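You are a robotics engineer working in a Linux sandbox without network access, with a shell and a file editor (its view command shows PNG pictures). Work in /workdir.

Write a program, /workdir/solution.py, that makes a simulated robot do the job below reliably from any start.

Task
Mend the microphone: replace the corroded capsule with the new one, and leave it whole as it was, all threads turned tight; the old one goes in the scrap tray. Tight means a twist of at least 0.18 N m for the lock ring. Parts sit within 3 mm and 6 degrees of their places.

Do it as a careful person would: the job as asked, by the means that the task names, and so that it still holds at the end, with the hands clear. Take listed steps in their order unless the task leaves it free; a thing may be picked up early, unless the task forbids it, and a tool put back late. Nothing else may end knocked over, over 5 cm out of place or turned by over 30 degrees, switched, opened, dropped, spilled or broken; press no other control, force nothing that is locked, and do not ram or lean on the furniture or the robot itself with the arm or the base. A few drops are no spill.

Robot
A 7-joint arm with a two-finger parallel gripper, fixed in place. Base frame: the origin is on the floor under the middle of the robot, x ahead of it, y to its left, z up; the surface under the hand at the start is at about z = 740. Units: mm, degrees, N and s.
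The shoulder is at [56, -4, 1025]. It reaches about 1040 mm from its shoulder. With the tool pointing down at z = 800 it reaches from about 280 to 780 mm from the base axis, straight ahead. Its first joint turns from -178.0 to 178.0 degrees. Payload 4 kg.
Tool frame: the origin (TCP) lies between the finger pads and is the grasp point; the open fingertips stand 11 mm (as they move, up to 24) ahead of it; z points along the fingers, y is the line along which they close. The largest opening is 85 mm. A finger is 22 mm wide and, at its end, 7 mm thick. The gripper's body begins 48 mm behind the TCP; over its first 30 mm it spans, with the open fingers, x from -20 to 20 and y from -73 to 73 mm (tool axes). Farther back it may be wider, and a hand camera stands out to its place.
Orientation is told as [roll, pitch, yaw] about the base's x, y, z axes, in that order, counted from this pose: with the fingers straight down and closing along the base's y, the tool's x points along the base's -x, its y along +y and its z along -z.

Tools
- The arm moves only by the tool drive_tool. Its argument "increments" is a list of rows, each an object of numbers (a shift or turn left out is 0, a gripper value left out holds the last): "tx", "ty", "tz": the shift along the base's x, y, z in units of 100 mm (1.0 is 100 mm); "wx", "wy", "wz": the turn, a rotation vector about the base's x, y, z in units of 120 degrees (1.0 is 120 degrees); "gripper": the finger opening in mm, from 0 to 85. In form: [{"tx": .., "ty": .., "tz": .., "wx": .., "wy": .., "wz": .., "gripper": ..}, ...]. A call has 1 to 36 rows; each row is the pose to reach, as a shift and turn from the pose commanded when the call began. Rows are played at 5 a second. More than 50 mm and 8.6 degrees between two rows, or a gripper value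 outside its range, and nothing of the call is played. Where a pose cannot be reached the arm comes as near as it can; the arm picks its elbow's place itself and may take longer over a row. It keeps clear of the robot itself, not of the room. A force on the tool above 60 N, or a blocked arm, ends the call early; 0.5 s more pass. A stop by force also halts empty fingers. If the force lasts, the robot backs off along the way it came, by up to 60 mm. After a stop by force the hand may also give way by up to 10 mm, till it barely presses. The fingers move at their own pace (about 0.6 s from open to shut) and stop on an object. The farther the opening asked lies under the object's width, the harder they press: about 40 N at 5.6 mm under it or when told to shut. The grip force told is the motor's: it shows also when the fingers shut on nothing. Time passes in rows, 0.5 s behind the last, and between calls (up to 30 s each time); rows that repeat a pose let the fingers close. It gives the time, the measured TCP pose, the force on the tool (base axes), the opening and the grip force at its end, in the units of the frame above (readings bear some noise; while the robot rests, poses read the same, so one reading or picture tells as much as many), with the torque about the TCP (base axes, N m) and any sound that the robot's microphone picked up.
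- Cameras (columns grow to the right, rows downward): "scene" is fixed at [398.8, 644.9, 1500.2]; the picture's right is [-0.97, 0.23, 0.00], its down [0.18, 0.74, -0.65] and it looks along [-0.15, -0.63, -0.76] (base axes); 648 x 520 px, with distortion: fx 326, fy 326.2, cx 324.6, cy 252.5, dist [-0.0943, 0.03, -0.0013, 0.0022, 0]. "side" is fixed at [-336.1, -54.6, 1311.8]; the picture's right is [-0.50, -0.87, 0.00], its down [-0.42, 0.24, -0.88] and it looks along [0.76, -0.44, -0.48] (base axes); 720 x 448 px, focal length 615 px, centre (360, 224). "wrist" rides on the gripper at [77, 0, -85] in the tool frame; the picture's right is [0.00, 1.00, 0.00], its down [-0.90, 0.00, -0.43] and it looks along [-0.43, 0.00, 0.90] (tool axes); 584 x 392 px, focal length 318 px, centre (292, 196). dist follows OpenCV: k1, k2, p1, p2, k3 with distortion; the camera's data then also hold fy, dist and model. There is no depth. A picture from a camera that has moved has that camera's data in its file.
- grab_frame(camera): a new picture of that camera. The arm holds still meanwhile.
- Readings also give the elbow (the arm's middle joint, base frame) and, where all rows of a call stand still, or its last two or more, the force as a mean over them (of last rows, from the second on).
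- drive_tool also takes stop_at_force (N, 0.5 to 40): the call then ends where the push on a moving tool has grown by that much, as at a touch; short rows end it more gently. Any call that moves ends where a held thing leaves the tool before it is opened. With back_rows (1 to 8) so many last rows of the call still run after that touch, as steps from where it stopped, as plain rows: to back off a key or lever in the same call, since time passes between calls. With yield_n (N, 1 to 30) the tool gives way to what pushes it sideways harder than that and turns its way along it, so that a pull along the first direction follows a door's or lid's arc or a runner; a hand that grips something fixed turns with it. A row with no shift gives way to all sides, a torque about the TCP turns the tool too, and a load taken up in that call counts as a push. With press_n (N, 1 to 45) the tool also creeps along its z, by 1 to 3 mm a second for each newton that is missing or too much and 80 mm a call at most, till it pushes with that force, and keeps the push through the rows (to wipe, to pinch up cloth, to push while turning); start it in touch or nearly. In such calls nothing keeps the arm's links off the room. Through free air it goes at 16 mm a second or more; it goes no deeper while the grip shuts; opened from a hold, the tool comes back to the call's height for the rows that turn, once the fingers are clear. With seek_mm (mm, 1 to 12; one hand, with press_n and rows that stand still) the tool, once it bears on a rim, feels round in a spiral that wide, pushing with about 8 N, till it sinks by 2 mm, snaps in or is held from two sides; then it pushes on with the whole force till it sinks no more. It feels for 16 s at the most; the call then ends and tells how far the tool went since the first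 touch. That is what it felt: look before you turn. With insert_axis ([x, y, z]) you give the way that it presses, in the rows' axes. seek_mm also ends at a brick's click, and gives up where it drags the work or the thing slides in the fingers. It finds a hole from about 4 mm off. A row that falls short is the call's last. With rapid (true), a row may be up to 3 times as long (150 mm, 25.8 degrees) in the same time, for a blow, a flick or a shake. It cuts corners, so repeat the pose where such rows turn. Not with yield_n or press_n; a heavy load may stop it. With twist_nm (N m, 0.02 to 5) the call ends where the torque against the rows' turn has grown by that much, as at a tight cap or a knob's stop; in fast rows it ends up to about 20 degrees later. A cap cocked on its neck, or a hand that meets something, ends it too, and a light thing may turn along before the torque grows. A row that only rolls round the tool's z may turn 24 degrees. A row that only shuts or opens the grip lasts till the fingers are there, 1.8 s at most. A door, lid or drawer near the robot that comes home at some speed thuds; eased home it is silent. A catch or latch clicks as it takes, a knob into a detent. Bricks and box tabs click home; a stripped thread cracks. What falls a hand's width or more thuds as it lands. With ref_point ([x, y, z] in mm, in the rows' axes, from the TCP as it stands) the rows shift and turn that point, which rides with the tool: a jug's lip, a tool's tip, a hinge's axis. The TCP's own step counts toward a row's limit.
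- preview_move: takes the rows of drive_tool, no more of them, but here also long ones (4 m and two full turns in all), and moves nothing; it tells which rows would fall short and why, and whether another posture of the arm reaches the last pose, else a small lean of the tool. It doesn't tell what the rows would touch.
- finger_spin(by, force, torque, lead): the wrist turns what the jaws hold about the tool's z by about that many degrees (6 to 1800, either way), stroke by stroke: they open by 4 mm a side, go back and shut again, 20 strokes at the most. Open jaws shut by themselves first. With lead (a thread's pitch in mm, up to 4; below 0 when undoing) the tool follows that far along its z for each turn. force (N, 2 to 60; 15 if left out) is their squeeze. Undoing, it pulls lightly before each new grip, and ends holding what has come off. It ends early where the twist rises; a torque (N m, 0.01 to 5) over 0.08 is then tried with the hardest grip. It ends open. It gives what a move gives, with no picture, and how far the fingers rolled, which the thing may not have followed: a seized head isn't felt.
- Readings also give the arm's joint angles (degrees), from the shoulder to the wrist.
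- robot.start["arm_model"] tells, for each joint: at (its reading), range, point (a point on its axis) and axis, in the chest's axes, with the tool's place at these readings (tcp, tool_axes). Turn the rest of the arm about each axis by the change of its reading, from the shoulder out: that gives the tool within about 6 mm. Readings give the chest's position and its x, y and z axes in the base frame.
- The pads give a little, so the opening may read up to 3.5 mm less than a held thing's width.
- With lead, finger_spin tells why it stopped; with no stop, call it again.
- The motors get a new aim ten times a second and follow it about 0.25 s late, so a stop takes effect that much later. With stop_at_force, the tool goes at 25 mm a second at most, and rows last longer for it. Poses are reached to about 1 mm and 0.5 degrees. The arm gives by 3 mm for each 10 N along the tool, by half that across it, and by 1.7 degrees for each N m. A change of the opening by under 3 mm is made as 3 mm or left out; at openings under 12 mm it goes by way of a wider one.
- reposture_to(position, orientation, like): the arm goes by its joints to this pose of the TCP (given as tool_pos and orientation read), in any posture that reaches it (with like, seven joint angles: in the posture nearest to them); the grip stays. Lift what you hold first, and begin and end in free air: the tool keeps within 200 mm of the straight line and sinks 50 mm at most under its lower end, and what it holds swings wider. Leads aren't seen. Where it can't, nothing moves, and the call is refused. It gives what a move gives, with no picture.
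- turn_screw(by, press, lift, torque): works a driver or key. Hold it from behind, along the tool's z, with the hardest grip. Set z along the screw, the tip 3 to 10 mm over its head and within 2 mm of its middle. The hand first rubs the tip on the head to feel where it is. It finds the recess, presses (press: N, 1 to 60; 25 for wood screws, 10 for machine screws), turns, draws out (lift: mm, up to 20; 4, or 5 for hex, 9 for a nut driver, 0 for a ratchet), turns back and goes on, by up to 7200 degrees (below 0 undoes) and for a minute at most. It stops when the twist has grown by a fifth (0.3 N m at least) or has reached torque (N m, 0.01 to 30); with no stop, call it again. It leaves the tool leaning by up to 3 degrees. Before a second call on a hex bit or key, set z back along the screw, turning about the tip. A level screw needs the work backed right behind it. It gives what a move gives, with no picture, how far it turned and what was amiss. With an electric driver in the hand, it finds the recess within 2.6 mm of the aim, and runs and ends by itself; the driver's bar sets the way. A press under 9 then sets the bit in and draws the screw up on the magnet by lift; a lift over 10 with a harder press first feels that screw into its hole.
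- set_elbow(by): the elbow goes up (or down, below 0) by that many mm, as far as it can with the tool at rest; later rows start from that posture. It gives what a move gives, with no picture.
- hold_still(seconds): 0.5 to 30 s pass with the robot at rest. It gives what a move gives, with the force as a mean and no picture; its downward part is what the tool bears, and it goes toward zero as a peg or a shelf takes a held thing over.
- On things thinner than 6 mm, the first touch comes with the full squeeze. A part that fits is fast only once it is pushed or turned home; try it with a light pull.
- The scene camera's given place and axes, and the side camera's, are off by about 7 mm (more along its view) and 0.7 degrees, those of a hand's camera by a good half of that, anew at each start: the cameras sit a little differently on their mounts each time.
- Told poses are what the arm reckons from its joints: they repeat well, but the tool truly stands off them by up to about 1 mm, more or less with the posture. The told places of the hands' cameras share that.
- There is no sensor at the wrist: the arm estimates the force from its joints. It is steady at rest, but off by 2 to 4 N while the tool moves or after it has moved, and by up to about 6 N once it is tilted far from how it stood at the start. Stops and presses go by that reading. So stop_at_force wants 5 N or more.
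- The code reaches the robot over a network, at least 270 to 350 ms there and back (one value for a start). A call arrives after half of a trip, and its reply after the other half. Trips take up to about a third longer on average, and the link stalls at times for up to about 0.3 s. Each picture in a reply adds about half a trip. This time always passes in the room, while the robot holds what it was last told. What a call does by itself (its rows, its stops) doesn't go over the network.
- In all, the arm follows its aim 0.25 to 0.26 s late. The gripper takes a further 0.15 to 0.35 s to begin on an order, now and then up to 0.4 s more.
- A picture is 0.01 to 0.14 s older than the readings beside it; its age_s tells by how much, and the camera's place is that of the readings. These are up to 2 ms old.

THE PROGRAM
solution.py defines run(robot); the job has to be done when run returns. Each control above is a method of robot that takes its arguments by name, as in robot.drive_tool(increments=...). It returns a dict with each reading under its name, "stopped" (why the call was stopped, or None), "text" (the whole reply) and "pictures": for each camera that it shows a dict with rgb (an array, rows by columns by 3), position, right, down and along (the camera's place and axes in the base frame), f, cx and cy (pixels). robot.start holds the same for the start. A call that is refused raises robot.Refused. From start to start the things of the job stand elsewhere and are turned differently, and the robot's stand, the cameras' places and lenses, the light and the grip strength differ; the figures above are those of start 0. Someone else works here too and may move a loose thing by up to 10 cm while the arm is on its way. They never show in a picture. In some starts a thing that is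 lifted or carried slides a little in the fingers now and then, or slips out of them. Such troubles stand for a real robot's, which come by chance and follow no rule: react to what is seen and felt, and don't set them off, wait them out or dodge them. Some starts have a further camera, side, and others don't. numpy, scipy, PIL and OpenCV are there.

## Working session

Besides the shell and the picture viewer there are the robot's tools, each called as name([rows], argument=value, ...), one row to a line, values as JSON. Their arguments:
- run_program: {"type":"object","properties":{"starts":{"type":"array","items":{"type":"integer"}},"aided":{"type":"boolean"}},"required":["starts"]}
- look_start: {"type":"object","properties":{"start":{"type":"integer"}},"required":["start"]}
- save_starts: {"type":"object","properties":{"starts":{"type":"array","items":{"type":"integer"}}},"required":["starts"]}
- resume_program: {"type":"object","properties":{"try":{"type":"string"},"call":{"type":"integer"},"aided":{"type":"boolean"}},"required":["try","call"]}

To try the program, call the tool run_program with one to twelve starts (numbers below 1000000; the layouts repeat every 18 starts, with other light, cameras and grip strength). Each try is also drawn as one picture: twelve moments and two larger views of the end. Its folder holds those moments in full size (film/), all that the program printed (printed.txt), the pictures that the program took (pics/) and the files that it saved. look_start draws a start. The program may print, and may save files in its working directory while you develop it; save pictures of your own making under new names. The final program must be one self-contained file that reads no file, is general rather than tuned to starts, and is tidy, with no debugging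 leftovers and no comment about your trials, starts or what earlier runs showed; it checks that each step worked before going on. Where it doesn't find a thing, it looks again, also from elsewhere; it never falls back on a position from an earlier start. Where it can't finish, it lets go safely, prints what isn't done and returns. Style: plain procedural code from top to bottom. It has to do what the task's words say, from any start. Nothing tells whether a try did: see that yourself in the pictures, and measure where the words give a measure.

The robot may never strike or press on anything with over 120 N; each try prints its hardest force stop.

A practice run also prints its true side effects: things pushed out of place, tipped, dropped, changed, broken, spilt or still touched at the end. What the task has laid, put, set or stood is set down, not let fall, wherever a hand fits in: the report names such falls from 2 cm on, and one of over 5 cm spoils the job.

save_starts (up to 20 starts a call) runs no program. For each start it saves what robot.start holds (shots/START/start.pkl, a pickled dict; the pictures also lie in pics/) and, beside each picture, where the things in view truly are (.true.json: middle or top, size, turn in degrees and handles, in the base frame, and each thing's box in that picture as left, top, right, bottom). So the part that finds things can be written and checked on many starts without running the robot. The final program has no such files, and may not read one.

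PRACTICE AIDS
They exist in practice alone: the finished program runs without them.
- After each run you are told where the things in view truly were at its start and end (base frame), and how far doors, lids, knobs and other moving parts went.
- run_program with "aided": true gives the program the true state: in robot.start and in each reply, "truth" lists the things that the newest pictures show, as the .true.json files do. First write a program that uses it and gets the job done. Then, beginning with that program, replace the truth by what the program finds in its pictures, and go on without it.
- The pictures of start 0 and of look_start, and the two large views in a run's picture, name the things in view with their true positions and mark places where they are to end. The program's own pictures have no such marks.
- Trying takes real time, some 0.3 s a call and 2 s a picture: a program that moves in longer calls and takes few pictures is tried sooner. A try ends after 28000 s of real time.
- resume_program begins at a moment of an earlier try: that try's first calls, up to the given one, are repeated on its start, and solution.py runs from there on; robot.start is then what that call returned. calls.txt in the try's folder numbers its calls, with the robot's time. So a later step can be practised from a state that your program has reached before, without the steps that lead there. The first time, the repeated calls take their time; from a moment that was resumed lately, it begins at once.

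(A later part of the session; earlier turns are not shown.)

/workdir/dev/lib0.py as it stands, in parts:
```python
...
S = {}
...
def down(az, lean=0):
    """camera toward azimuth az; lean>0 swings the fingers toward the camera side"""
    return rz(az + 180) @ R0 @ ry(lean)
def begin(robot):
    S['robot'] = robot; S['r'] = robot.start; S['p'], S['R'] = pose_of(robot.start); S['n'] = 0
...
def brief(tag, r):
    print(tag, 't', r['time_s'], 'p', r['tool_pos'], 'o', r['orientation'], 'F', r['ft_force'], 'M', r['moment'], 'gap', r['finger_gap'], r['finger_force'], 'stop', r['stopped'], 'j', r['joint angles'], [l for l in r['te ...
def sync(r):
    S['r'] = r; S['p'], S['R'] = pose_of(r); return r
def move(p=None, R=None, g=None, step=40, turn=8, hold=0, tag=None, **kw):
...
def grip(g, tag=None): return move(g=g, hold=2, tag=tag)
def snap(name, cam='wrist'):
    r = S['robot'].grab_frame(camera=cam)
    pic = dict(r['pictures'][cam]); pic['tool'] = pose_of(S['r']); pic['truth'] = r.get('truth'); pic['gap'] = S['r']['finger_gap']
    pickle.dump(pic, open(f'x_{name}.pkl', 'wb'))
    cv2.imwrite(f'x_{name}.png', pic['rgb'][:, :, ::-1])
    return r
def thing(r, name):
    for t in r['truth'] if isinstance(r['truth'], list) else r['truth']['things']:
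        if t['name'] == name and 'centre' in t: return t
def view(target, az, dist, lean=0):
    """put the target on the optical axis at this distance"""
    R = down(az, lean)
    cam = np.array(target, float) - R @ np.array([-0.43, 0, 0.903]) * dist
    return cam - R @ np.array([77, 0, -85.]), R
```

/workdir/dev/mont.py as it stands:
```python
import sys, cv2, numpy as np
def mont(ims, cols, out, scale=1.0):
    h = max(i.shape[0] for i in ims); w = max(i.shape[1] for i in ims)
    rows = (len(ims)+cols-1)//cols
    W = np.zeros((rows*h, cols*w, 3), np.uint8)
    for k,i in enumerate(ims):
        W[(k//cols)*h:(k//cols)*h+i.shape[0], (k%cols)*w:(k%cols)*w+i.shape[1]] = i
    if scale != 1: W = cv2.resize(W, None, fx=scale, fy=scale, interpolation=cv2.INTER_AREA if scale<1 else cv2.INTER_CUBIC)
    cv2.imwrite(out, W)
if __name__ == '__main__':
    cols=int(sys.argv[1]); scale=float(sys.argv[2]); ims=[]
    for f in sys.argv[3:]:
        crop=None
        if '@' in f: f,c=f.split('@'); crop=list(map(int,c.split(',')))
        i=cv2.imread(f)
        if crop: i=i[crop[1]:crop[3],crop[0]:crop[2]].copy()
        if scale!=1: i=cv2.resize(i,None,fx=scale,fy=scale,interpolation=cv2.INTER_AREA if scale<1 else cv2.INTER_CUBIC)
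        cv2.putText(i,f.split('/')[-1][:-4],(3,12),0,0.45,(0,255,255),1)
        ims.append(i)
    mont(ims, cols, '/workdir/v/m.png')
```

```bash
cd /workdir; sed -i "s/'joint angles','elbow'/'joint','elbow'/" dev/lib0.py; cd runs/003_start0; cut -c1-150 printed.txt | head -22; python3 ../../dev/mont.py 2 1 x_f1.png x_f2.png x_m1.png x_m2.png
```

```text
a t 3.7 p [225.2, -388.5, 951.0] o [-0.1, -0.1, 120.2] F [1.6, -1.6, -2.0] M [0.3, 0.5, -0.01] gap 85.2 0.0 stop None j [-78.7, 22.0, -15.9, 98.7, 6.7
down t 7.8 p [225.6, -387.8, 866.3] o [-0.1, -0.2, 120.1] F [1.6, -0.5, -2.7] M [0.13, 0.39, 0.07] gap 85.2 0.0 stop None j [-77.7, 29.2, -14.9, 105.9
g62 t 10.1 p [225.6, -387.9, 866.3] o [-0.1, -0.1, 120.0] F [1.6, -0.5, -2.5] M [0.13, 0.41, 0.08] gap 62.4 0.0 stop None j [-77.7, 29.2, -15.0, 106.0
g57 t 11.8 p [225.6, -387.9, 866.3] o [-0.1, -0.1, 120.0] F [1.6, -0.4, -2.6] M [0.12, 0.39, 0.08] gap 57.6 0.6 stop None j [-77.7, 29.2, -15.0, 106.0
g54 t 13.3 p [225.6, -387.9, 866.5] o [-0.1, -0.1, 120.0] F [1.5, -0.2, -2.1] M [0.1, 0.4, 0.08] gap 57.6 20.2 stop None j [-77.7, 29.2, -14.9, 106.0,
g51 t 15.0 p [225.6, -387.9, 866.6] o [-0.1, -0.1, 120.0] F [1.6, -0.4, -2.3] M [0.12, 0.4, 0.08] gap 57.6 38.6 stop None j [-77.7, 29.2, -14.9, 106.0
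g48 t 16.4 p [225.6, -387.9, 866.6] o [-0.1, -0.1, 120.0] F [1.8, -0.5, -2.4] M [0.13, 0.43, 0.08] gap 57.6 38.1 stop None j [-77.7, 29.2, -14.9, 105.
up t 18.9 p [225.7, -388.1, 874.3] o [-0.1, -0.1, 120.0] F [2.1, 1.2, -2.9] M [-0.1, 0.46, -0.09] gap 57.6 38.3 stop None j [-77.8, 28.5, -15.1, 105.3
up t 20.5 p [225.8, -388.2, 881.6] o [-0.1, -0.1, 120.0] F [2.1, -1.1, -2.8] M [0.22, 0.45, -0.07] gap 57.6 38.7 stop None j [-77.9, 27.7, -15.2, 104.
up t 22.1 p [225.7, -387.7, 889.7] o [-0.1, -0.1, 120.0] F [1.7, -0.8, -3.9] M [0.15, 0.3, -0.12] gap 57.6 38.7 stop None j [-78.0, 26.9, -15.3, 104.3
up t 23.7 p [225.3, -387.7, 898.2] o [-0.1, -0.1, 120.0] F [2.0, 0.1, -2.3] M [-0.03, 0.42, -0.15] gap 57.6 38.4 stop None j [-78.2, 26.2, -15.4, 103.
up t 25.3 p [226.3, -388.2, 906.0] o [-0.1, -0.1, 120.0] F [1.7, -0.2, -1.8] M [-0.01, 0.32, -0.18] gap 57.6 38.5 stop None j [-78.2, 25.6, -15.5, 102
up t 26.9 p [226.3, -387.9, 913.7] o [-0.1, -0.1, 120.0] F [0.8, -0.7, -2.5] M [0.06, 0.22, -0.09] gap 57.6 38.3 stop None j [-78.2, 24.9, -15.6, 102.
up t 28.5 p [226.4, -387.9, 922.9] o [-0.1, -0.1, 120.0] F [2.5, 0.4, -1.1] M [-0.11, 0.42, -0.13] gap 57.6 38.3 stop None j [-78.3, 24.1, -15.6, 101.
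up t 30.1 p [226.3, -387.9, 929.8] o [-0.1, -0.1, 120.0] F [0.6, -1.0, -2.1] M [0.13, 0.15, -0.15] gap 57.6 38.4 stop None j [-78.4, 23.6, -15.7, 100.
up t 32.0 p [225.9, -387.8, 970.5] o [-0.1, -0.1, 120.0] F [1.6, -0.5, -4.2] M [0.08, 0.26, -0.08] gap 57.6 38.0 stop None j [-80.0, 20.9, -17.7, 96.5
over t 33.7 p [340.4, -359.7, 969.5] o [-0.1, 0.0, 120.1] F [1.0, -1.0, -1.3] M [0.01, 0.28, -0.04] gap 57.6 38.5 stop None j [-64.6, 25.1, -18.1, 90.
over t 35.5 p [339.5, -360.5, 790.2] o [0.0, 0.1, 120.1] F [1.6, -0.3, -2.0] M [0.12, 0.35, -0.09] gap 57.6 38.3 stop None j [-62.0, 40.5, -14.5, 103.
set t 37.4 p [340.3, -359.9, 772.5] o [0.0, 0.1, 120.1] F [2.5, -0.8, -1.9] M [0.16, 0.28, -0.03] gap 57.6 38.0 stop stopped in row 1: the force on th
open t 39.7 p [340.2, -360.0, 772.5] o [0.0, 0.1, 120.1] F [2.4, -0.8, -2.3] M [0.15, 0.28, -0.02] gap 85.2 0.0 stop None j [-61.2, 42.4, -13.5, 103.8
up t 41.6 p [339.4, -360.0, 950.5] o [-0.1, 0.1, 120.1] F [2.7, -0.4, -1.9] M [0.02, 0.56, -0.16] gap 85.2 0.0 stop None j [-65.1, 26.3, -18.6, 92.4, 
b t 43.2 p [223.3, -384.4, 908.0] o [-0.2, 0.1, 120.1] F [2.2, -0.2, -2.1] M [0.1, 0.49, -0.02] gap 85.2 0.1 stop None j [-78.8, 24.8, -15.8, 103.6, 8
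```

View /workdir/v/m.png

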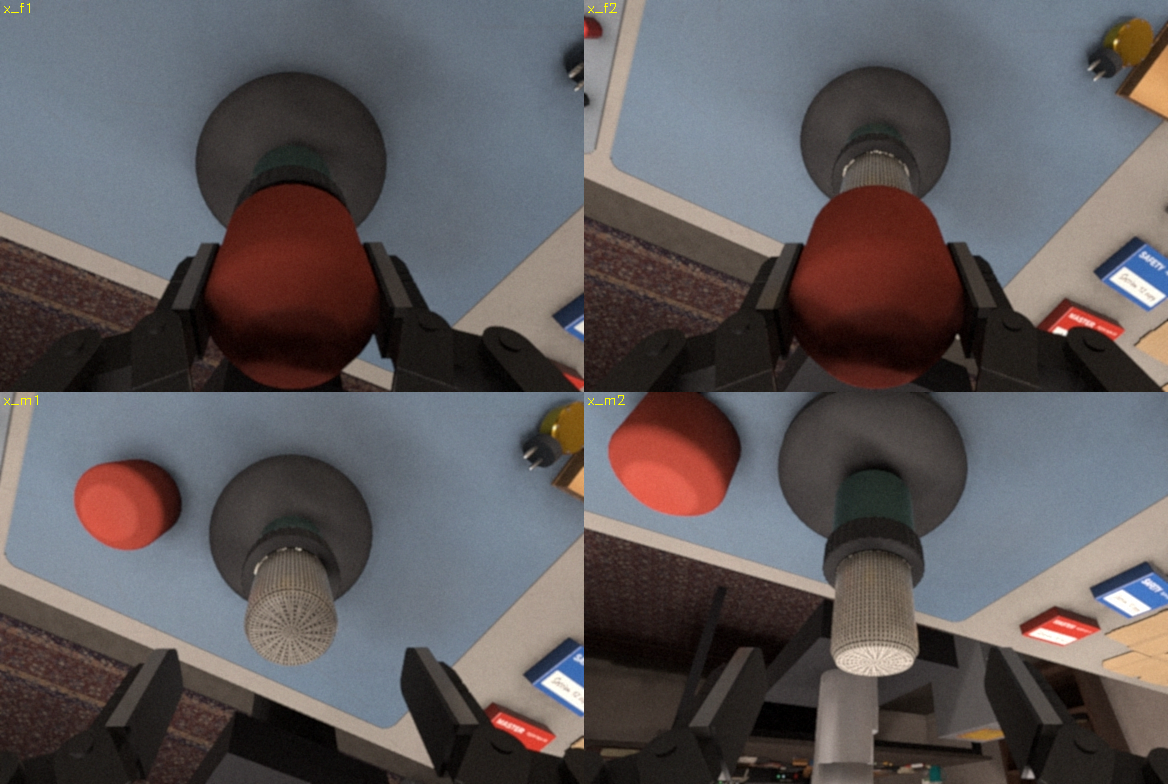

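```bash
cd /workdir; cat >> dev/lib0.py <<'EOF'
def tr(r, *names):
    for n in names:
        t = thing(r, n)
        if t: print('   T', n, t['centre'], t['yaw'], t['tilt'], t['size'], t['foot_top_z'])
EOF
python3 - <<'EOF'
s=open('/workdir/dev/lib0.py').read()
s=s.replace("""'stop', r['stopped'], 'j', r['joint angles'], [""","""'stop', r['stopped'], 'j7', r['joint angles'][6], [""")
open('/workdir/dev/lib0.py','w').write(s)
EOF
cat > dev/e3.py <<'EOF'
def run(robot):
    begin(robot)
    mic = np.array([226., -388, 0])
    A = -60
    move(mic + [0, 0, 910], down(A), tag='a')
    move(mic + [0, 0, 836], tag='down', stop_at_force=10)
    snap('r0'); snap('r0s', 'side')
    grip(50, tag='grip')
    snap('r1'); snap('r1s', 'side')
    for k in range(8):
        r = robot.finger_spin(by=-180, force=30, lead=-2); sync(r); brief('spin', r)
        q = snap('r2_%d' % k); tr(q, 'lock ring', 'studio microphone', 'mesh basket')
        if r['finger_force'] > 5: break
EOF
cat dev/lib0.py dev/e3.py > solution.py; tail -4 runs/003_start0/calls.txt
```

```text
29 43.5 s grab_frame
30 44.0 s grab_frame
31 45.8 s drive_tool
32 46.1 s grab_frame
```

resume_program(try="003_start0", call=28, aided=true)

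```text
start 0: the program ran to its end; ended at 193 s after 21 calls; force stops 0; side effects: mc ring is still touched; picture: runs/004_start0/film.png
truly, at the start (base frame, mm): studio microphone middle [226.0, -388.0, 783.0], turned -167.0 degrees; foam windshield middle [226.0, -388.0, 862.0], turned -167.0 degrees; capsule middle [103.0, -546.0, 750.0], turned -20.0 degrees; lock ring middle [226.0, -388.0, 820.0], turned -167.0 degrees; scrap tray top [375.0, -535.0, 744.0], turned 0.0 degrees; terminal nut middle [460.0, -300.0, 748.0], turned 180.0 degrees; terminal nut middle [460.0, -360.0, 748.0], turned 180.0 degrees; fuse cap middle [460.0, -425.0, 753.0], turned 180.0 degrees; lamp lens middle [530.0, -360.0, 749.0], turned 180.0 degrees; pointer knob middle [460.0, -490.0, 748.0], turned -180.0 degrees; pointer knob middle [530.0, -425.0, 748.0], turned -180.0 degrees; scrap tray middle [375.0, -535.0, 751.0], turned 180.0 degrees; screening can middle [460.0, -560.0, 769.0], turned -180.0 degrees; pointer knob middle [530.0, -490.0, 748.0], turned -180.0 degrees; screening can middle [530.0, -560.0, 769.0], turned -180.0 degrees
truly, at the end (base frame, mm): studio microphone middle [226.0, -388.0, 783.0], turned -165.0 degrees; mesh basket middle [226.0, -388.0, 850.0], turned -165.0 degrees; foam windshield middle [341.0, -360.0, 768.0], turned -167.0 degrees; capsule middle [103.0, -546.0, 750.0], turned -20.0 degrees; lock ring middle [226.0, -389.0, 829.0], turned 8.0 degrees; scrap tray top [375.0, -535.0, 744.0], turned 0.0 degrees; scrap tray middle [375.0, -535.0, 751.0], turned 180.0 degrees; fuse cap middle [460.0, -425.0, 753.0], turned 180.0 degrees; terminal nut middle [460.0, -360.0, 748.0], turned 180.0 degrees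; capsule holder middle [48.0, -558.0, 749.0], turned -174.0 degrees; terminal nut middle [460.0, -300.0, 748.0], turned 180.0 degrees; pointer knob middle [460.0, -490.0, 748.0], turned -180.0 degrees; screening can middle [460.0, -560.0, 769.0], turned -180.0 degrees; lamp lens middle [530.0, -360.0, 749.0], turned 180.0 degrees; pointer knob middle [530.0, -425.0, 748.0], turned -180.0 degrees; safety tape middle [-90.0, -407.0, 748.0], turned 176.0 degrees
] -165.0 0 [130.0, 130.0, 86.0] [740.0, 826.0]
   T mesh basket [226.0, -388.0, 850.0] -165.0 0 [49.0, 49.0, 60.0] [820.0, 880.0]
spin t 107.1 p [225.3, -387.6, 838.8] o [0.4, 0.2, -60.0] F [3.6, -1.5, -3.9] M [0.25, 0.66, -0.01] gap 72.0 0.0 stop None j7 149.4 ['mean force: [3.72, -1.6, -3.89]', 'fingers rolled: -180.0', 'strokes: 2']
   T lock ring [226.0, -388.0, 821.0] 7.0 0 [58.0, 58.0, 16.0] [813.0, 829.0]
   T studio microphone [226.0, -388.0, 783.0] -165.0 0 [130.0, 130.0, 86.0] [740.0, 826.0]
   T mesh basket [226.0, -388.0, 850.0] -165.0 0 [49.0, 49.0, 60.0] [820.0, 880.0]
spin t 129.1 p [226.1, -388.9, 839.4] o [0.5, 0.3, -59.7] F [1.7, -0.7, -2.5] M [0.11, 0.29, -0.06] gap 72.0 0.0 stop None j7 152.2 ['mean force: [1.69, -0.41, -2.34]', 'fingers rolled: -180.0', 'strokes: 2']
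   T lock ring [226.0, -388.0, 822.0] -172.0 0 [58.0, 58.0, 16.0] [814.0, 830.0]
   T studio microphone [226.0, -388.0, 783.0] -165.0 0 [130.0, 130.0, 86.0] [740.0, 826.0]
   T mesh basket [226.0, -388.0, 850.0] -165.0 0 [49.0, 49.0, 60.0] [820.0, 880.0]
spin t 151.2 p [225.4, -387.3, 840.5] o [-0.4, 0.8, -59.5] F [1.8, 0.6, -1.4] M [-0.03, 0.47, 0.01] gap 72.0 0.0 stop None j7 153.5 ['mean force: [1.7, 0.55, -1.37]', 'fingers rolled: -180.0', 'strokes: 2']
   T lock ring [226.0, -388.0, 822.0] 8.0 0 [58.0, 58.0, 16.0] [814.0, 830.0]
   T studio microphone [226.0, -388.0, 783.0] -165.0 0 [130.0, 130.0, 86.0] [740.0, 826.0]
   T mesh basket [226.0, -388.0, 850.0] -165.0 0 [49.0, 49.0, 60.0] [820.0, 880.0]
spin t 172.7 p [226.4, -389.0, 841.2] o [-0.4, 0.7, -58.9] F [2.2, 0.3, -1.2] M [-0.04, 0.39, 0.03] gap 72.0 0.1 stop None j7 153.9 ['mean force: [2.21, 0.31, -1.19]', 'fingers rolled: -180.0', 'strokes: 2']
   T lock ring [226.0, -388.0, 823.0] -171.0 0 [58.0, 58.0, 16.0] [815.0, 831.0]
   T studio microphone [226.0, -388.0, 783.0] -165.0 0 [130.0, 130.0, 86.0] [740.0, 826.0]
   T mesh basket [226.0, -388.0, 850.0] -165.0 0 [49.0, 49.0, 60.0] [820.0, 880.0]
spin t 192.1 p [225.0, -387.6, 847.7] o [-0.6, 0.8, -59.1] F [1.0, -0.5, -3.2] M [0.01, 0.23, -0.18] gap 58.0 39.5 stop it has come off its thread and is still held j7 154.2 ['fingers rolled: -180.0', 'strokes: 2', 'stopped: it has come off its thread and is still held']
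   T lock ring [226.0, -389.0, 829.0] 8.0 1 [58.0, 58.0, 16.0] [820.0, 838.0]
   T studio microphone [226.0, -388.0, 783.0] -165.0 0 [130.0, 130.0, 86.0] [740.0, 826.0]
   T mesh basket [226.0, -388.0, 850.0] -165.0 0 [49.0, 49.0, 60.0] [820.0, 880.0]
```

```bash
cd /workdir/runs/004_start0; grep -v -e 'T mesh' printed.txt| cut -c1-220 | head -14;  python3 ../../dev/mont.py 2 1 x_r1.png x_r2_6.png x_r1s.png@200,50,550,400 x_r2_6s.png@200,50,550,400 2>/dev/null || python3 ../../dev/mont.py 3 1 x_r1.png x_r2_6.png x_r1s.png@200,50,550,400; cat calls.txt | tail -22 | tr '\n' ';'
```

```text
a t 44.2 p [226.0, -388.1, 910.0] o [0.2, -0.2, 119.7] F [1.0, -2.2, -2.9] M [0.28, 0.36, -0.02] gap 85.2 0.0 stop None j7 -1.4 []
down t 48.0 p [226.2, -387.3, 836.0] o [0.2, -0.1, 119.8] F [2.1, -1.1, -1.2] M [0.14, 0.32, -0.04] gap 85.2 0.2 stop None j7 -4.4 []
grip t 51.2 p [225.7, -387.6, 836.8] o [0.2, -0.1, 119.7] F [0.1, -1.9, -0.1] M [0.28, 0.36, -0.12] gap 57.6 38.8 stop None j7 -4.3 ['mean force: [0.94, -1.9, -0.32]']
spin t 63.8 p [225.5, -388.5, 837.1] o [1.3, -0.1, -60.1] F [1.5, -0.3, -2.3] M [0.16, 0.36, -0.08] gap 72.0 0.1 stop None j7 144.0 ['mean force: [1.83, -0.2, -2.51]', 'fingers rolled: -180.0', 'strokes: 2']
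   T lock ring [226.0, -388.0, 820.0] 7.0 0 [58.0, 58.0, 16.0] [812.0, 828.0]
   T studio microphone [226.0, -388.0, 783.0] -165.0 0 [130.0, 130.0, 86.0] [740.0, 826.0]
spin t 85.6 p [225.3, -387.8, 838.0] o [0.3, 0.3, -59.9] F [2.2, -1.8, -1.9] M [0.32, 0.38, -0.05] gap 72.0 0.1 stop None j7 146.7 ['mean force: [2.21, -1.67, -1.89]', 'fingers rolled: -180.0', 'strokes: 2']
   T lock ring [226.0, -388.0, 821.0] -172.0 0 [58.0, 58.0, 16.0] [813.0, 829.0]
   T studio microphone [226.0, -388.0, 783.0] -165.0 0 [130.0, 130.0, 86.0] [740.0, 826.0]
spin t 107.1 p [225.3, -387.6, 838.8] o [0.4, 0.2, -60.0] F [3.6, -1.5, -3.9] M [0.25, 0.66, -0.01] gap 72.0 0.0 stop None j7 149.4 ['mean force: [3.72, -1.6, -3.89]', 'fingers rolled: -180.0', 'strokes: 2']
   T lock ring [226.0, -388.0, 821.0] 7.0 0 [58.0, 58.0, 16.0] [813.0, 829.0]
   T studio microphone [226.0, -388.0, 783.0] -165.0 0 [130.0, 130.0, 86.0] [740.0, 826.0]
spin t 129.1 p [226.1, -388.9, 839.4] o [0.5, 0.3, -59.7] F [1.7, -0.7, -2.5] M [0.11, 0.29, -0.06] gap 72.0 0.0 stop None j7 152.2 ['mean force: [1.69, -0.41, -2.34]', 'fingers rolled: -180.0', 'strokes: 2']
   T lock ring [226.0, -388.0, 822.0] -172.0 0 [58.0, 58.0, 16.0] [814.0, 830.0]
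28 43.2 s drive_tool;29 44.2 s drive_tool;30 48.0 s drive_tool;31 48.2 s grab_frame;32 48.7 s grab_frame;33 51.2 s drive_tool;34 51.4 s grab_frame;35 51.9 s grab_frame;36 63.8 s finger_spin;37 64.1 s grab_frame;38 85.6 s finger_spin;39 85.9 s grab_frame;40 107.1 s finger_spin;41 107.4 s grab_frame;42 129.1 s finger_spin;43 129.4 s grab_frame;44 151.2 s finger_spin;45 151.5 s grab_frame;46 172.7 s finger_spin;47 173.0 s grab_frame;48 192.1 s finger_spin;49 192.4 s grab_frame;
```

View /workdir/v/m.png

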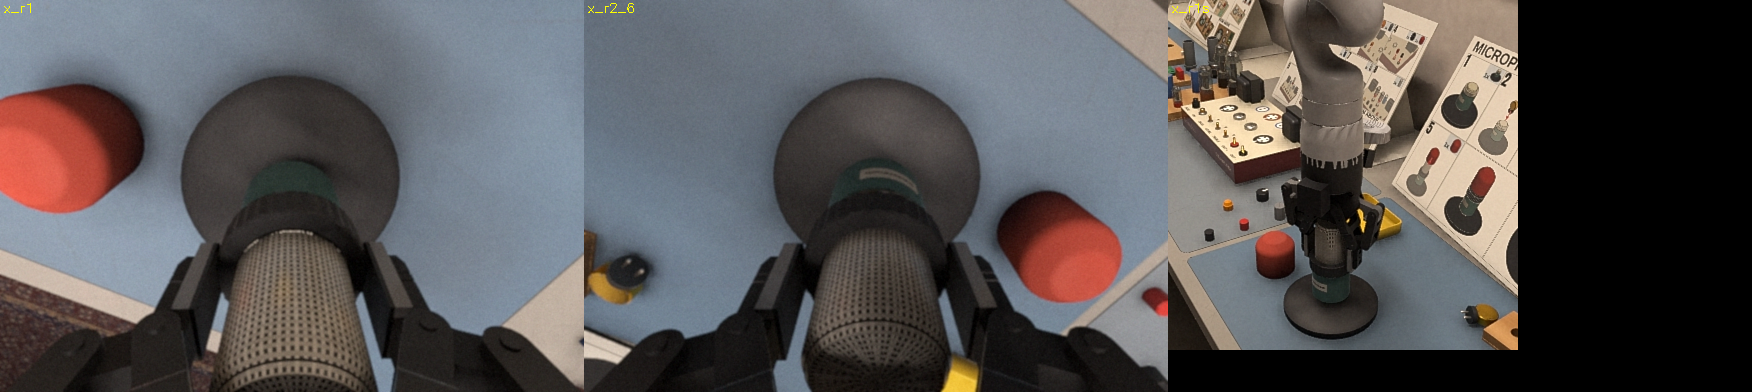

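```bash
cd /workdir; cat > dev/e4.py <<'EOF'
def run(robot):
    begin(robot)
    mic = np.array([226., -388, 0])
    A = -60
    move(mic + [0, 0, 850], down(120), tag='a')
    for z in (870, 890, 920):
        move(mic + [0, 0, z], step=5, tag='up')
    move(R=down(30)); move(R=down(A)); snap('r3')
    move([300, -450, 920]); move([300, -450, 775])
    move([300, -450, 755], stop_at_force=6, tag='set')
    tr(snap('r4'), 'lock ring')
    grip(85); move(S['p'] + [0, 0, 160])
    p, R = view(mic + [0, 0, 830], A, 170, -20); move(p, R, tag='b'); snap('b0')
    move(mic + [0, 0, 920], down(A)); move(mic + [0, 0, 866], stop_at_force=10, tag='down')
    grip(38, tag='grip'); snap('b1')
    for z in (870, 875, 885, 900, 950):
        move(mic + [0, 0, z], step=5, tag='up')
    tr(snap('b2'), 'mesh basket', 'corroded capsule')
    move([100, -360, 950]); move([100, -360, 800])
    move([100, -360, 780], stop_at_force=6, tag='set')
    grip(85); move(S['p'] + [0, 0, 160])
    for k, (az, lean, d) in enumerate([(-77, 0, 130), (-77, -35, 130), (13, -35, 130), (13, 20, 150)]):
        move(S['p'] + [0, 0, 30]); p, R = view(mic + [0, 0, 840], az, d, lean); move(p + [0, 0, 30], R); move(p, tag='b'); q = snap('c%d' % k)
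    tr(q, 'mesh basket', 'corroded capsule', 'lock ring')
EOF
cat dev/lib0.py dev/e4.py > solution.py
```

```text
(no output)
```

resume_program(try="004_start0", call=48, aided=true)

```text
start 0: the program ran to its end; ended at 262 s after 46 calls; force stops 0; side effects: none; picture: runs/005_start0/film.png
truly, at the start (base frame, mm): studio microphone middle [226.0, -388.0, 783.0], turned -167.0 degrees; foam windshield middle [226.0, -388.0, 862.0], turned -167.0 degrees; capsule middle [103.0, -546.0, 750.0], turned -20.0 degrees; lock ring middle [226.0, -388.0, 820.0], turned -167.0 degrees; scrap tray top [375.0, -535.0, 744.0], turned 0.0 degrees; terminal nut middle [460.0, -300.0, 748.0], turned 180.0 degrees; terminal nut middle [460.0, -360.0, 748.0], turned 180.0 degrees; fuse cap middle [460.0, -425.0, 753.0], turned 180.0 degrees; lamp lens middle [530.0, -360.0, 749.0], turned 180.0 degrees; pointer knob middle [460.0, -490.0, 748.0], turned -180.0 degrees; pointer knob middle [530.0, -425.0, 748.0], turned -180.0 degrees; scrap tray middle [375.0, -535.0, 751.0], turned 180.0 degrees; screening can middle [460.0, -560.0, 769.0], turned -180.0 degrees; pointer knob middle [530.0, -490.0, 748.0], turned -180.0 degrees; screening can middle [530.0, -560.0, 769.0], turned -180.0 degrees
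truly, at the end (base frame, mm): studio microphone middle [226.0, -388.0, 783.0], turned -165.0 degrees; mesh basket middle [100.0, -361.0, 770.0], turned -165.0 degrees; foam windshield middle [341.0, -360.0, 768.0], turned -167.0 degrees; capsule middle [103.0, -546.0, 750.0], turned -20.0 degrees; lock ring middle [301.0, -449.0, 748.0], turned -172.0 degrees; corroded capsule middle [226.0, -388.0, 842.0], turned 15.0 degrees; scrap tray top [375.0, -535.0, 744.0], turned 0.0 degrees; capsule holder middle [48.0, -558.0, 749.0], turned -174.0 degrees; scrap tray middle [375.0, -535.0, 751.0], turned 180.0 degrees; fuse cap middle [460.0, -425.0, 753.0], turned 180.0 degrees; terminal nut middle [460.0, -360.0, 748.0], turned 180.0 degrees; pointer knob middle [460.0, -490.0, 748.0], turned -180.0 degrees; terminal nut middle [460.0, -300.0, 748.0], turned 180.0 degrees; safety tape middle [-90.0, -407.0, 748.0], turned 176.0 degrees; screening can middle [460.0, -560.0, 769.0], turned -180.0 degrees; drive middle [-90.0, -497.0, 748.0], turned -178.0 degrees
truly, parts that move: mailer left inner wall turns from 90 (shut) to 0 (open) degrees: 0 at the start, 0 to 0 on the way, 0 at the end; mailer left wall top turns from 90 (shut) to 0 (open) degrees: 0 at the start, 0 to 0 on the way, 0 at the end
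0 [58.0, 58.0, 16.0] [740.0, 756.0]
b t 215.8 p [235.6, -405.3, 895.3] o [0.3, -19.8, 119.8] F [2.7, -1.5, -1.6] M [0.29, 0.42, 0.01] gap 84.8 0.1 stop None j7 3.7 []
down t 221.3 p [226.1, -388.8, 866.1] o [0.1, 0.3, 119.8] F [2.2, 0.0, -0.5] M [0.0, 0.41, 0.03] gap 84.8 0.1 stop None j7 4.4 []
grip t 223.5 p [225.9, -388.1, 865.9] o [0.1, 0.3, 119.8] F [2.1, 0.3, -0.7] M [-0.07, 0.39, 0.01] gap 41.6 18.1 stop None j7 4.4 ['mean force: [2.13, 0.44, -0.71]']
up t 224.9 p [226.0, -388.1, 869.4] o [0.1, 0.3, 119.8] F [2.0, -0.2, -2.1] M [-0.02, 0.35, -0.05] gap 41.6 18.4 stop None j7 4.4 []
up t 225.9 p [226.1, -388.1, 874.7] o [0.1, 0.3, 119.8] F [1.8, -1.3, -2.3] M [0.15, 0.37, -0.07] gap 41.6 18.3 stop None j7 4.5 []
up t 227.3 p [226.5, -388.7, 884.7] o [0.1, 0.3, 119.8] F [1.8, -1.5, -3.0] M [0.19, 0.43, 0.01] gap 41.6 18.6 stop None j7 4.6 []
up t 228.6 p [226.4, -388.4, 899.6] o [0.1, 0.3, 119.8] F [1.2, -0.4, -3.7] M [0.05, 0.29, -0.02] gap 41.6 18.5 stop None j7 4.8 []
up t 231.4 p [226.0, -389.1, 950.1] o [0.1, 0.4, 119.8] F [2.2, -1.8, -2.5] M [0.35, 0.49, -0.14] gap 41.6 18.6 stop None j7 5.4 []
   T mesh basket [226.0, -389.0, 934.0] -165.0 0 [49.0, 49.0, 60.0] [904.0, 964.0]
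   T corroded capsule [226.0, -388.0, 842.0] 15.0 0 [33.0, 24.0, 50.0] [816.0, 867.0]
set t 236.7 p [100.1, -360.5, 785.8] o [0.3, 0.1, 119.9] F [2.0, -0.6, -1.4] M [0.15, 0.37, 0.01] gap 41.2 18.4 stop stopped in row 1: the force on the tool changed by as much as was asked; the commanded pose now lies on the row's line, as far along as the tool got j7 23.0 ["stopped in row 1: the force on the tool changed by as much as was asked; the commanded pose now lies on the row's line, as far along as the tool got"]
b t 245.0 p [220.7, -366.9, 872.9] o [-0.3, 0.0, 102.9] F [2.4, -1.3, -2.1] M [0.21, 0.54, -0.03] gap 85.2 0.1 stop None j7 -10.4 []
b t 250.7 p [226.0, -388.6, 879.2] o [0.1, -35.0, 103.0] F [3.4, -0.6, -2.3] M [0.21, 0.5, 0.09] gap 85.2 0.2 stop None j7 -6.1 []
b t 256.4 p [227.0, -387.5, 879.3] o [-0.2, -35.1, -167.2] F [0.5, -1.8, -0.4] M [0.19, 0.22, -0.1] gap 85.2 0.1 stop None j7 34.2 []
b t 261.3 p [198.3, -394.7, 883.1] o [-0.4, 20.1, -167.0] F [2.8, -0.5, -1.8] M [0.18, 0.48, 0.04] gap 85.2 0.0 stop None j7 93.0 []
   T mesh basket [100.0, -361.0, 770.0] -165.0 0 [49.0, 49.0, 60.0] [740.0, 800.0]
   T corroded capsule [226.0, -388.0, 842.0] 15.0 0 [33.0, 24.0, 50.0] [816.0, 867.0]
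   T lock ring [301.0, -449.0, 748.0] -172.0 0 [58.0, 58.0, 16.0] [740.0, 756.0]
```

```bash
cd /workdir/runs/005_start0; cut -c1-150 printed.txt | head -6;  python3 ../../dev/mont.py 3 2 x_c0.png@170,60,420,290 x_c1.png@170,60,420,290 x_c2.png@170,60,420,290 x_c3.png@170,60,420,290 x_b0.png@170,60,420,290 x_b2.png@170,60,420,290; tail -1 calls.txt
```

```text
a t 193.1 p [225.8, -388.1, 849.7] o [0.2, 0.0, -60.1] F [1.2, -0.5, -2.5] M [0.02, 0.32, -0.13] gap 58.0 39.5 stop None j7 153.9 []
up t 194.7 p [226.2, -388.4, 869.6] o [0.1, 0.0, -60.1] F [2.3, 0.4, -2.9] M [0.0, 0.52, -0.16] gap 58.0 40.2 stop None j7 155.6 []
up t 196.3 p [226.0, -387.6, 889.3] o [0.1, 0.1, -60.1] F [1.6, -0.2, -2.8] M [0.01, 0.38, -0.03] gap 58.0 39.6 stop None j7 157.1 []
up t 198.3 p [226.5, -388.0, 919.6] o [0.2, 0.0, -60.2] F [3.0, -0.8, -2.9] M [0.13, 0.55, -0.05] gap 58.0 39.5 stop None j7 159.4 []
set t 209.8 p [300.3, -449.8, 767.1] o [-0.1, -0.1, 120.2] F [1.8, -1.4, -0.5] M [0.26, 0.38, -0.09] gap 58.0 39.2 stop stopped in row 1: the force on
   T lock ring [300.0, -449.0, 748.0] -172.0 0 [58.0, 58.0, 16.0] [740.0, 756.0]
94 261.6 s grab_frame
```

View /workdir/v/m.png

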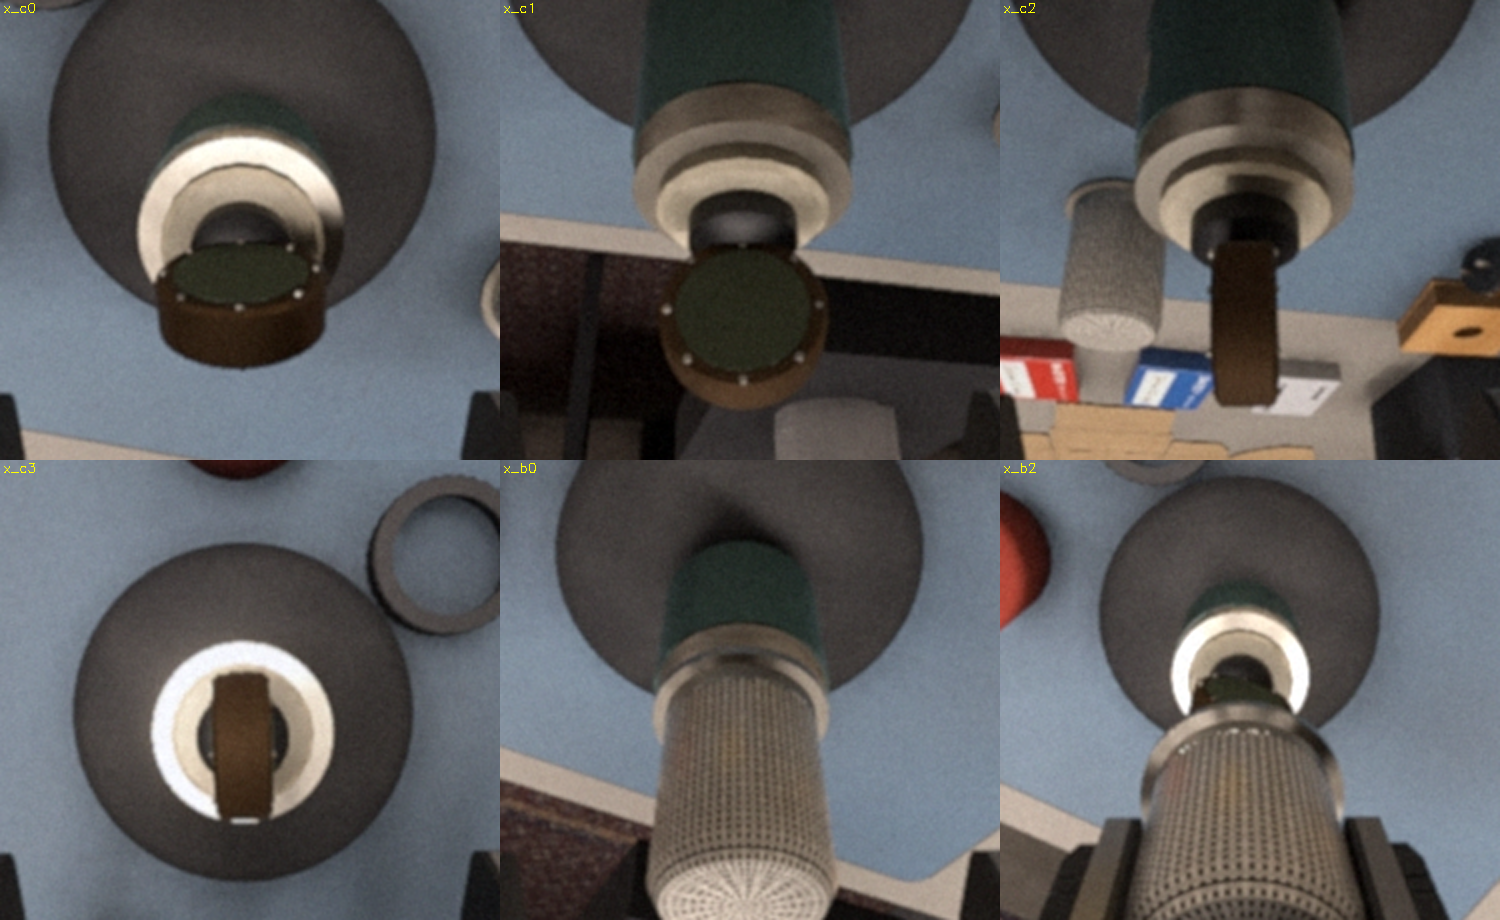

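```bash
cd /workdir; cat > dev/e5.py <<'EOF'
def run(robot):
    begin(robot)
    mic = np.array([226., -388, 0])
    move(S['p'] + [0, 0, 30])
    p, R = view(mic + [0, 0, 840], 105, 130, -35); move(p + [0, 0, 30], down(60)); move(p + [0, 0, 30], R); move(p, tag='b'); q = snap('c4')
    move(mic + [0, 0, 910], down(15)); grip(40)
    move(mic + [0, 0, 860], stop_at_force=10, tag='down'); snap('o0')
    grip(0, tag='grip'); snap('o1')
    for z in range(862, 882, 2):
        r = move(mic + [0, 0, z], step=5, hold=2, tag='up')
    tr(snap('o2'), 'corroded capsule', 'studio microphone')
    move(mic + [0, 0, 930]); snap('o3')
    move([375, -535, 930]); move([375, -535, 805]); move([375, -535, 780], stop_at_force=6, tag='set'); snap('o4')
    grip(40); move(S['p'] + [0, 0, 160]); tr(snap('o5'), 'corroded capsule')
    grip(85)
    for k, (az, lean, d) in enumerate([(15, 0, 125), (15, 25, 130), (-75, 0, 125), (-75, 15, 125)]):
        p, R = view(mic + [0, 0, 826], az, d, lean); move(p + [0, 0, 30], R); move(p, tag='b'); q = snap('s%d' % k)
EOF
cat dev/lib0.py dev/e5.py > solution.py
```

```text
(no output)
```

resume_program(try="005_start0", call=93, aided=true)

```text
start 0: the program ran to its end; ended at 326 s after 44 calls; force stops 0; side effects: none; picture: runs/006_start0/film.png
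truly, at the start (base frame, mm): studio microphone middle [226.0, -388.0, 783.0], turned -167.0 degrees; foam windshield middle [226.0, -388.0, 862.0], turned -167.0 degrees; capsule middle [103.0, -546.0, 750.0], turned -20.0 degrees; lock ring middle [226.0, -388.0, 820.0], turned -167.0 degrees; scrap tray top [375.0, -535.0, 744.0], turned 0.0 degrees; terminal nut middle [460.0, -300.0, 748.0], turned 180.0 degrees; terminal nut middle [460.0, -360.0, 748.0], turned 180.0 degrees; fuse cap middle [460.0, -425.0, 753.0], turned 180.0 degrees; lamp lens middle [530.0, -360.0, 749.0], turned 180.0 degrees; pointer knob middle [460.0, -490.0, 748.0], turned -180.0 degrees; pointer knob middle [530.0, -425.0, 748.0], turned -180.0 degrees; scrap tray middle [375.0, -535.0, 751.0], turned 180.0 degrees; screening can middle [460.0, -560.0, 769.0], turned -180.0 degrees; pointer knob middle [530.0, -490.0, 748.0], turned -180.0 degrees; screening can middle [530.0, -560.0, 769.0], turned -180.0 degrees
truly, at the end (base frame, mm): studio microphone middle [226.0, -388.0, 783.0], turned -165.0 degrees; mesh basket middle [100.0, -361.0, 770.0], turned -165.0 degrees; foam windshield middle [341.0, -360.0, 768.0], turned -167.0 degrees; capsule middle [103.0, -546.0, 750.0], turned -20.0 degrees; lock ring middle [301.0, -449.0, 748.0], turned -172.0 degrees; corroded capsule middle [372.0, -519.0, 754.0], turned 27.0 degrees; scrap tray top [375.0, -534.0, 744.0], turned 0.0 degrees; scrap tray middle [375.0, -534.0, 751.0], turned 180.0 degrees; terminal nut middle [460.0, -360.0, 748.0], turned 180.0 degrees; fuse cap middle [460.0, -425.0, 753.0], turned 180.0 degrees; terminal nut middle [460.0, -300.0, 748.0], turned 180.0 degrees; capsule holder middle [48.0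, -558.0, 749.0], turned -174.0 degrees; pointer knob middle [460.0, -490.0, 748.0], turned -180.0 degrees; screening can middle [460.0, -560.0, 769.0], turned -180.0 degrees; lamp lens middle [530.0, -360.0, 749.0], turned 180.0 degrees; safety tape middle [-90.0, -407.0, 748.0], turned 176.0 degrees
M [-0.04, 0.56, -0.13] gap 12.0 39.8 stop None j7 60.9 ['mean force: [2.9, -0.02, -14.29]']
up t 286.4 p [225.8, -388.0, 870.0] o [0.3, 0.0, -164.9] F [3.2, 1.6, 0.0] M [0.15, 0.55, -0.19] gap 12.0 40.2 stop None j7 61.8 ['mean force: [2.55, 1.6, -2.43]', 'heard: pop']
up t 287.8 p [225.7, -388.1, 870.5] o [0.3, -0.1, -164.9] F [2.8, -0.5, -2.4] M [0.16, 0.5, -0.19] gap 12.0 39.7 stop None j7 61.8 ['mean force: [2.88, -0.34, -2.26]']
up t 289.2 p [225.7, -388.1, 872.5] o [0.3, -0.1, -164.9] F [2.5, -0.7, -1.8] M [0.17, 0.52, -0.19] gap 12.0 39.9 stop None j7 62.0 ['mean force: [2.49, -0.71, -1.84]']
up t 290.6 p [225.5, -388.0, 874.4] o [0.3, -0.1, -164.9] F [2.6, -0.5, -2.4] M [0.14, 0.51, -0.16] gap 12.0 39.7 stop None j7 62.1 ['mean force: [2.48, -0.5, -2.37]']
up t 292.1 p [225.5, -387.9, 876.4] o [0.3, -0.1, -164.9] F [2.7, -0.1, -3.5] M [0.07, 0.53, -0.15] gap 12.0 40.1 stop None j7 62.2 ['mean force: [2.57, -0.16, -3.47]']
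up t 293.5 p [225.5, -387.7, 878.2] o [0.3, -0.1, -164.9] F [2.4, -0.8, -2.9] M [0.15, 0.5, -0.15] gap 12.0 39.8 stop None j7 62.4 ['mean force: [2.53, -0.75, -2.84]']
up t 294.9 p [225.4, -387.7, 880.3] o [0.3, -0.1, -164.9] F [2.0, -0.6, -2.3] M [0.08, 0.39, -0.11] gap 12.0 39.7 stop None j7 62.5 ['mean force: [2.04, -0.62, -2.3]']
   T corroded capsule [226.0, -388.0, 861.0] 15.0 0 [33.0, 24.0, 50.0] [836.0, 886.0]
   T studio microphone [226.0, -388.0, 783.0] -165.0 0 [130.0, 130.0, 86.0] [740.0, 826.0]
set t 303.2 p [374.4, -534.5, 788.2] o [0.3, -0.1, -164.9] F [2.5, -0.3, 0.1] M [-0.01, 0.46, 0.09] gap 12.0 40.0 stop stopped in row 1: the force on the tool changed by as much as was asked; the commanded pose now lies on the row's line, as far along as the tool got j7 59.7 ["stopped in row 1: the force on the tool changed by as much as was asked; the commanded pose now lies on the row's line, as far along as the tool got"]
   T corroded capsule [372.0, -519.0, 754.0] 27.0 100 [33.0, 24.0, 50.0] [738.0, 771.0]
b t 313.6 p [203.4, -394.4, 855.3] o [0.0, 0.2, -165.4] F [2.3, -1.3, -3.3] M [0.16, 0.43, 0.03] gap 84.8 0.1 stop None j7 65.3 []
b t 317.6 p [194.9, -396.0, 846.7] o [-0.2, 25.1, -165.4] F [3.8, -0.4, -1.9] M [0.0, 0.52, 0.13] gap 84.8 0.0 stop None j7 91.8 []
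b t 322.4 p [220.1, -365.1, 854.3] o [0.1, 0.0, 104.8] F [1.6, 0.5, -2.9] M [-0.05, 0.31, -0.05] gap 84.8 0.0 stop None j7 -10.4 []
b t 325.1 p [218.9, -359.1, 847.2] o [0.0, 15.0, 104.8] F [1.8, -0.2, -1.1] M [0.03, 0.43, 0.0] gap 84.8 0.1 stop None j7 -17.5 []
```

```bash
cd /workdir/runs/006_start0; cut -c1-130 printed.txt | head -9;  python3 ../../dev/mont.py 3 2 x_s0.png@170,80,420,310 x_s1.png@170,80,420,310 x_s2.png@170,80,420,310 x_c4.png@170,60,420,290 x_o3.png@170,130,420,360 x_o5.png@170,60,420,290; tail -1 calls.txt
```

```text
b t 269.1 p [225.6, -385.9, 878.7] o [0.4, -35.0, -75.2] F [3.0, -0.7, 0.5] M [0.18, 0.41, -0.03] gap 85.2 0.0 stop None j7 44.1 [
down t 278.0 p [225.9, -387.2, 860.5] o [0.2, -0.3, -164.9] F [2.7, 0.1, -1.7] M [0.03, 0.58, -0.05] gap 40.4 0.0 stop None j7 60.
grip t 280.4 p [225.9, -387.6, 861.0] o [0.4, -0.3, -165.0] F [2.7, -0.8, -1.8] M [-0.04, 0.53, -0.1] gap 12.0 39.4 stop None j7 6
up t 282.2 p [225.9, -387.7, 861.0] o [0.3, -0.3, -165.0] F [2.7, -0.4, -4.8] M [-0.06, 0.52, -0.1] gap 12.0 39.7 stop None j7 60.
up t 283.6 p [225.9, -387.7, 861.0] o [0.3, -0.3, -165.0] F [2.9, -0.6, -10.9] M [-0.03, 0.54, -0.1] gap 12.0 39.8 stop None j7 60
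up t 285.0 p [225.7, -387.7, 862.7] o [0.3, -0.3, -165.0] F [2.8, 0.3, -14.3] M [-0.04, 0.56, -0.13] gap 12.0 39.8 stop None j7 60
up t 286.4 p [225.8, -388.0, 870.0] o [0.3, 0.0, -164.9] F [3.2, 1.6, 0.0] M [0.15, 0.55, -0.19] gap 12.0 40.2 stop None j7 61.8 [
up t 287.8 p [225.7, -388.1, 870.5] o [0.3, -0.1, -164.9] F [2.8, -0.5, -2.4] M [0.16, 0.5, -0.19] gap 12.0 39.7 stop None j7 61.8
up t 289.2 p [225.7, -388.1, 872.5] o [0.3, -0.1, -164.9] F [2.5, -0.7, -1.8] M [0.17, 0.52, -0.19] gap 12.0 39.9 stop None j7 62.
137 325.4 s grab_frame
```

View /workdir/v/m.png

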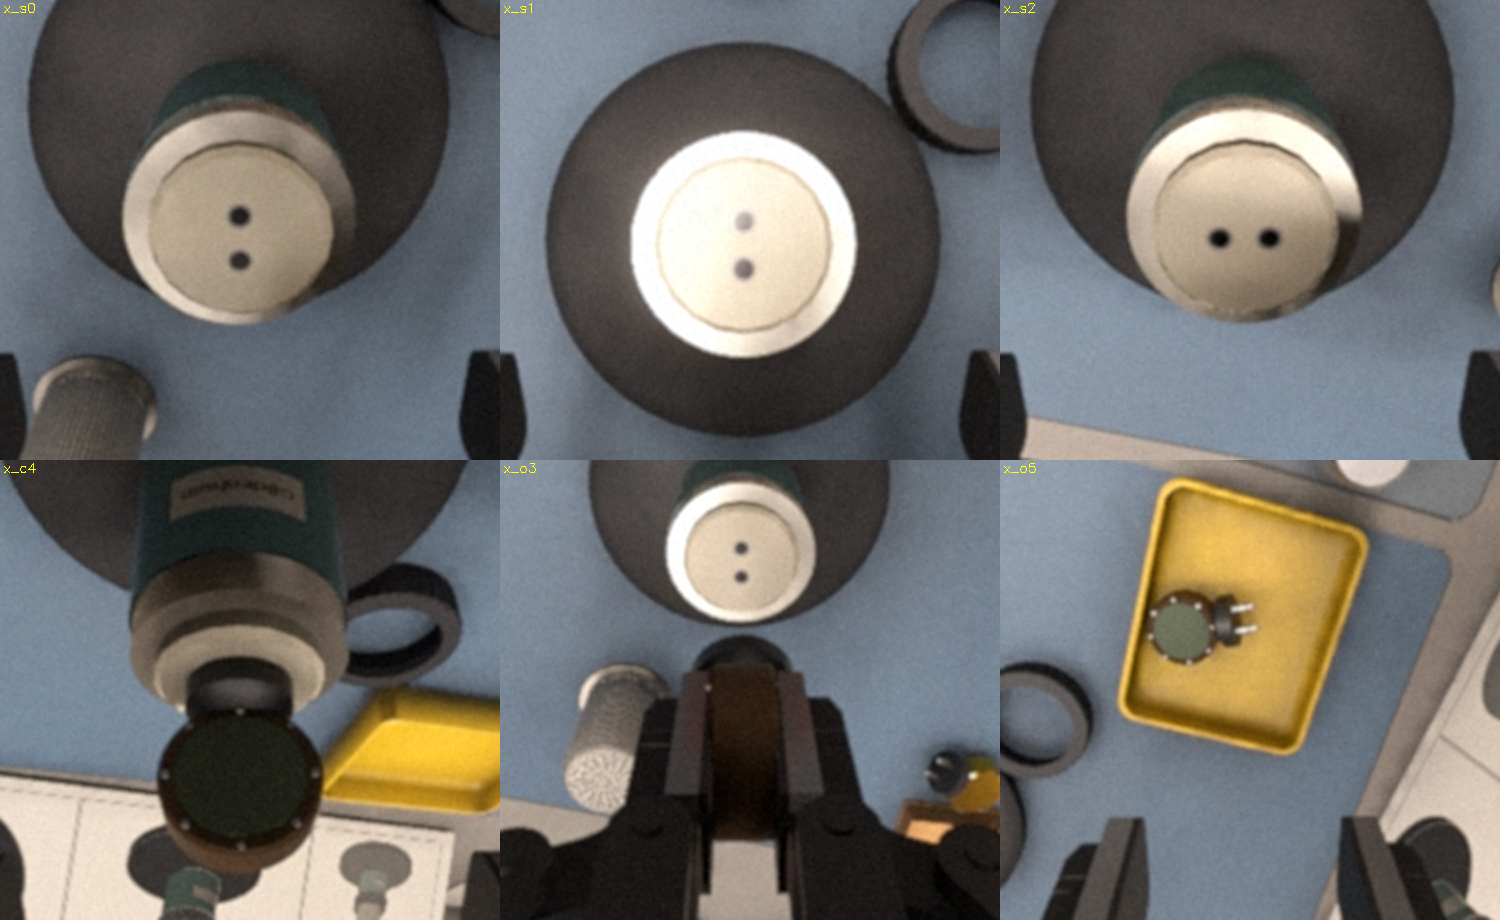

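```bash
cd /workdir
python3 - <<'EOF'
s=open('/workdir/dev/lib0.py').read()
s=s.replace("'stop', r['stopped'],","'stop', (r['stopped'] or '')[:110],").replace("'joint','elbow'","'joint','stopped','mean force','elbow'")
open('/workdir/dev/lib0.py','w').write(s)
EOF
cat > dev/e6.py <<'EOF'
def uv(a): return np.array([np.cos(np.radians(a)), np.sin(np.radians(a)), 0])
def run(robot):
    begin(robot)
    mic = np.array([226., -388, 0])
    move(S['p'] + [0, 0, 90]); move([170, -490, 930], down(-30)); move([170, -490, 775])
    for g in (85, 58, 42, 33, 24, 12):
        grip(g); move([170, -490, 745], stop_at_force=8, tag='touch%d' % g); snap('t%d' % g); move([170, -490, 772])
    move([170, -490, 850]); grip(34)
    c = np.array([103, -546, 0.]) + 14.5 * uv(70)
    move(c + [0, 0, 850], down(70)); move(c + [0, 0, 790]); move(c + [0, 0, 767], stop_at_force=8, tag='down')
    grip(15, tag='grip'); tr(snap('n0'), 'capsule', 'capsule holder')
    move(c + [0, 0, 810]); tr(snap('n1'), 'capsule', 'capsule holder')
    move([170, -490, 810], down(0)); move([170, -490, 767], step=10); grip(40); move([170, -490, 850]); tr(snap('n2'), 'capsule')
EOF
cat dev/lib0.py dev/e6.py > solution.py
```

```text
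(no output)
```

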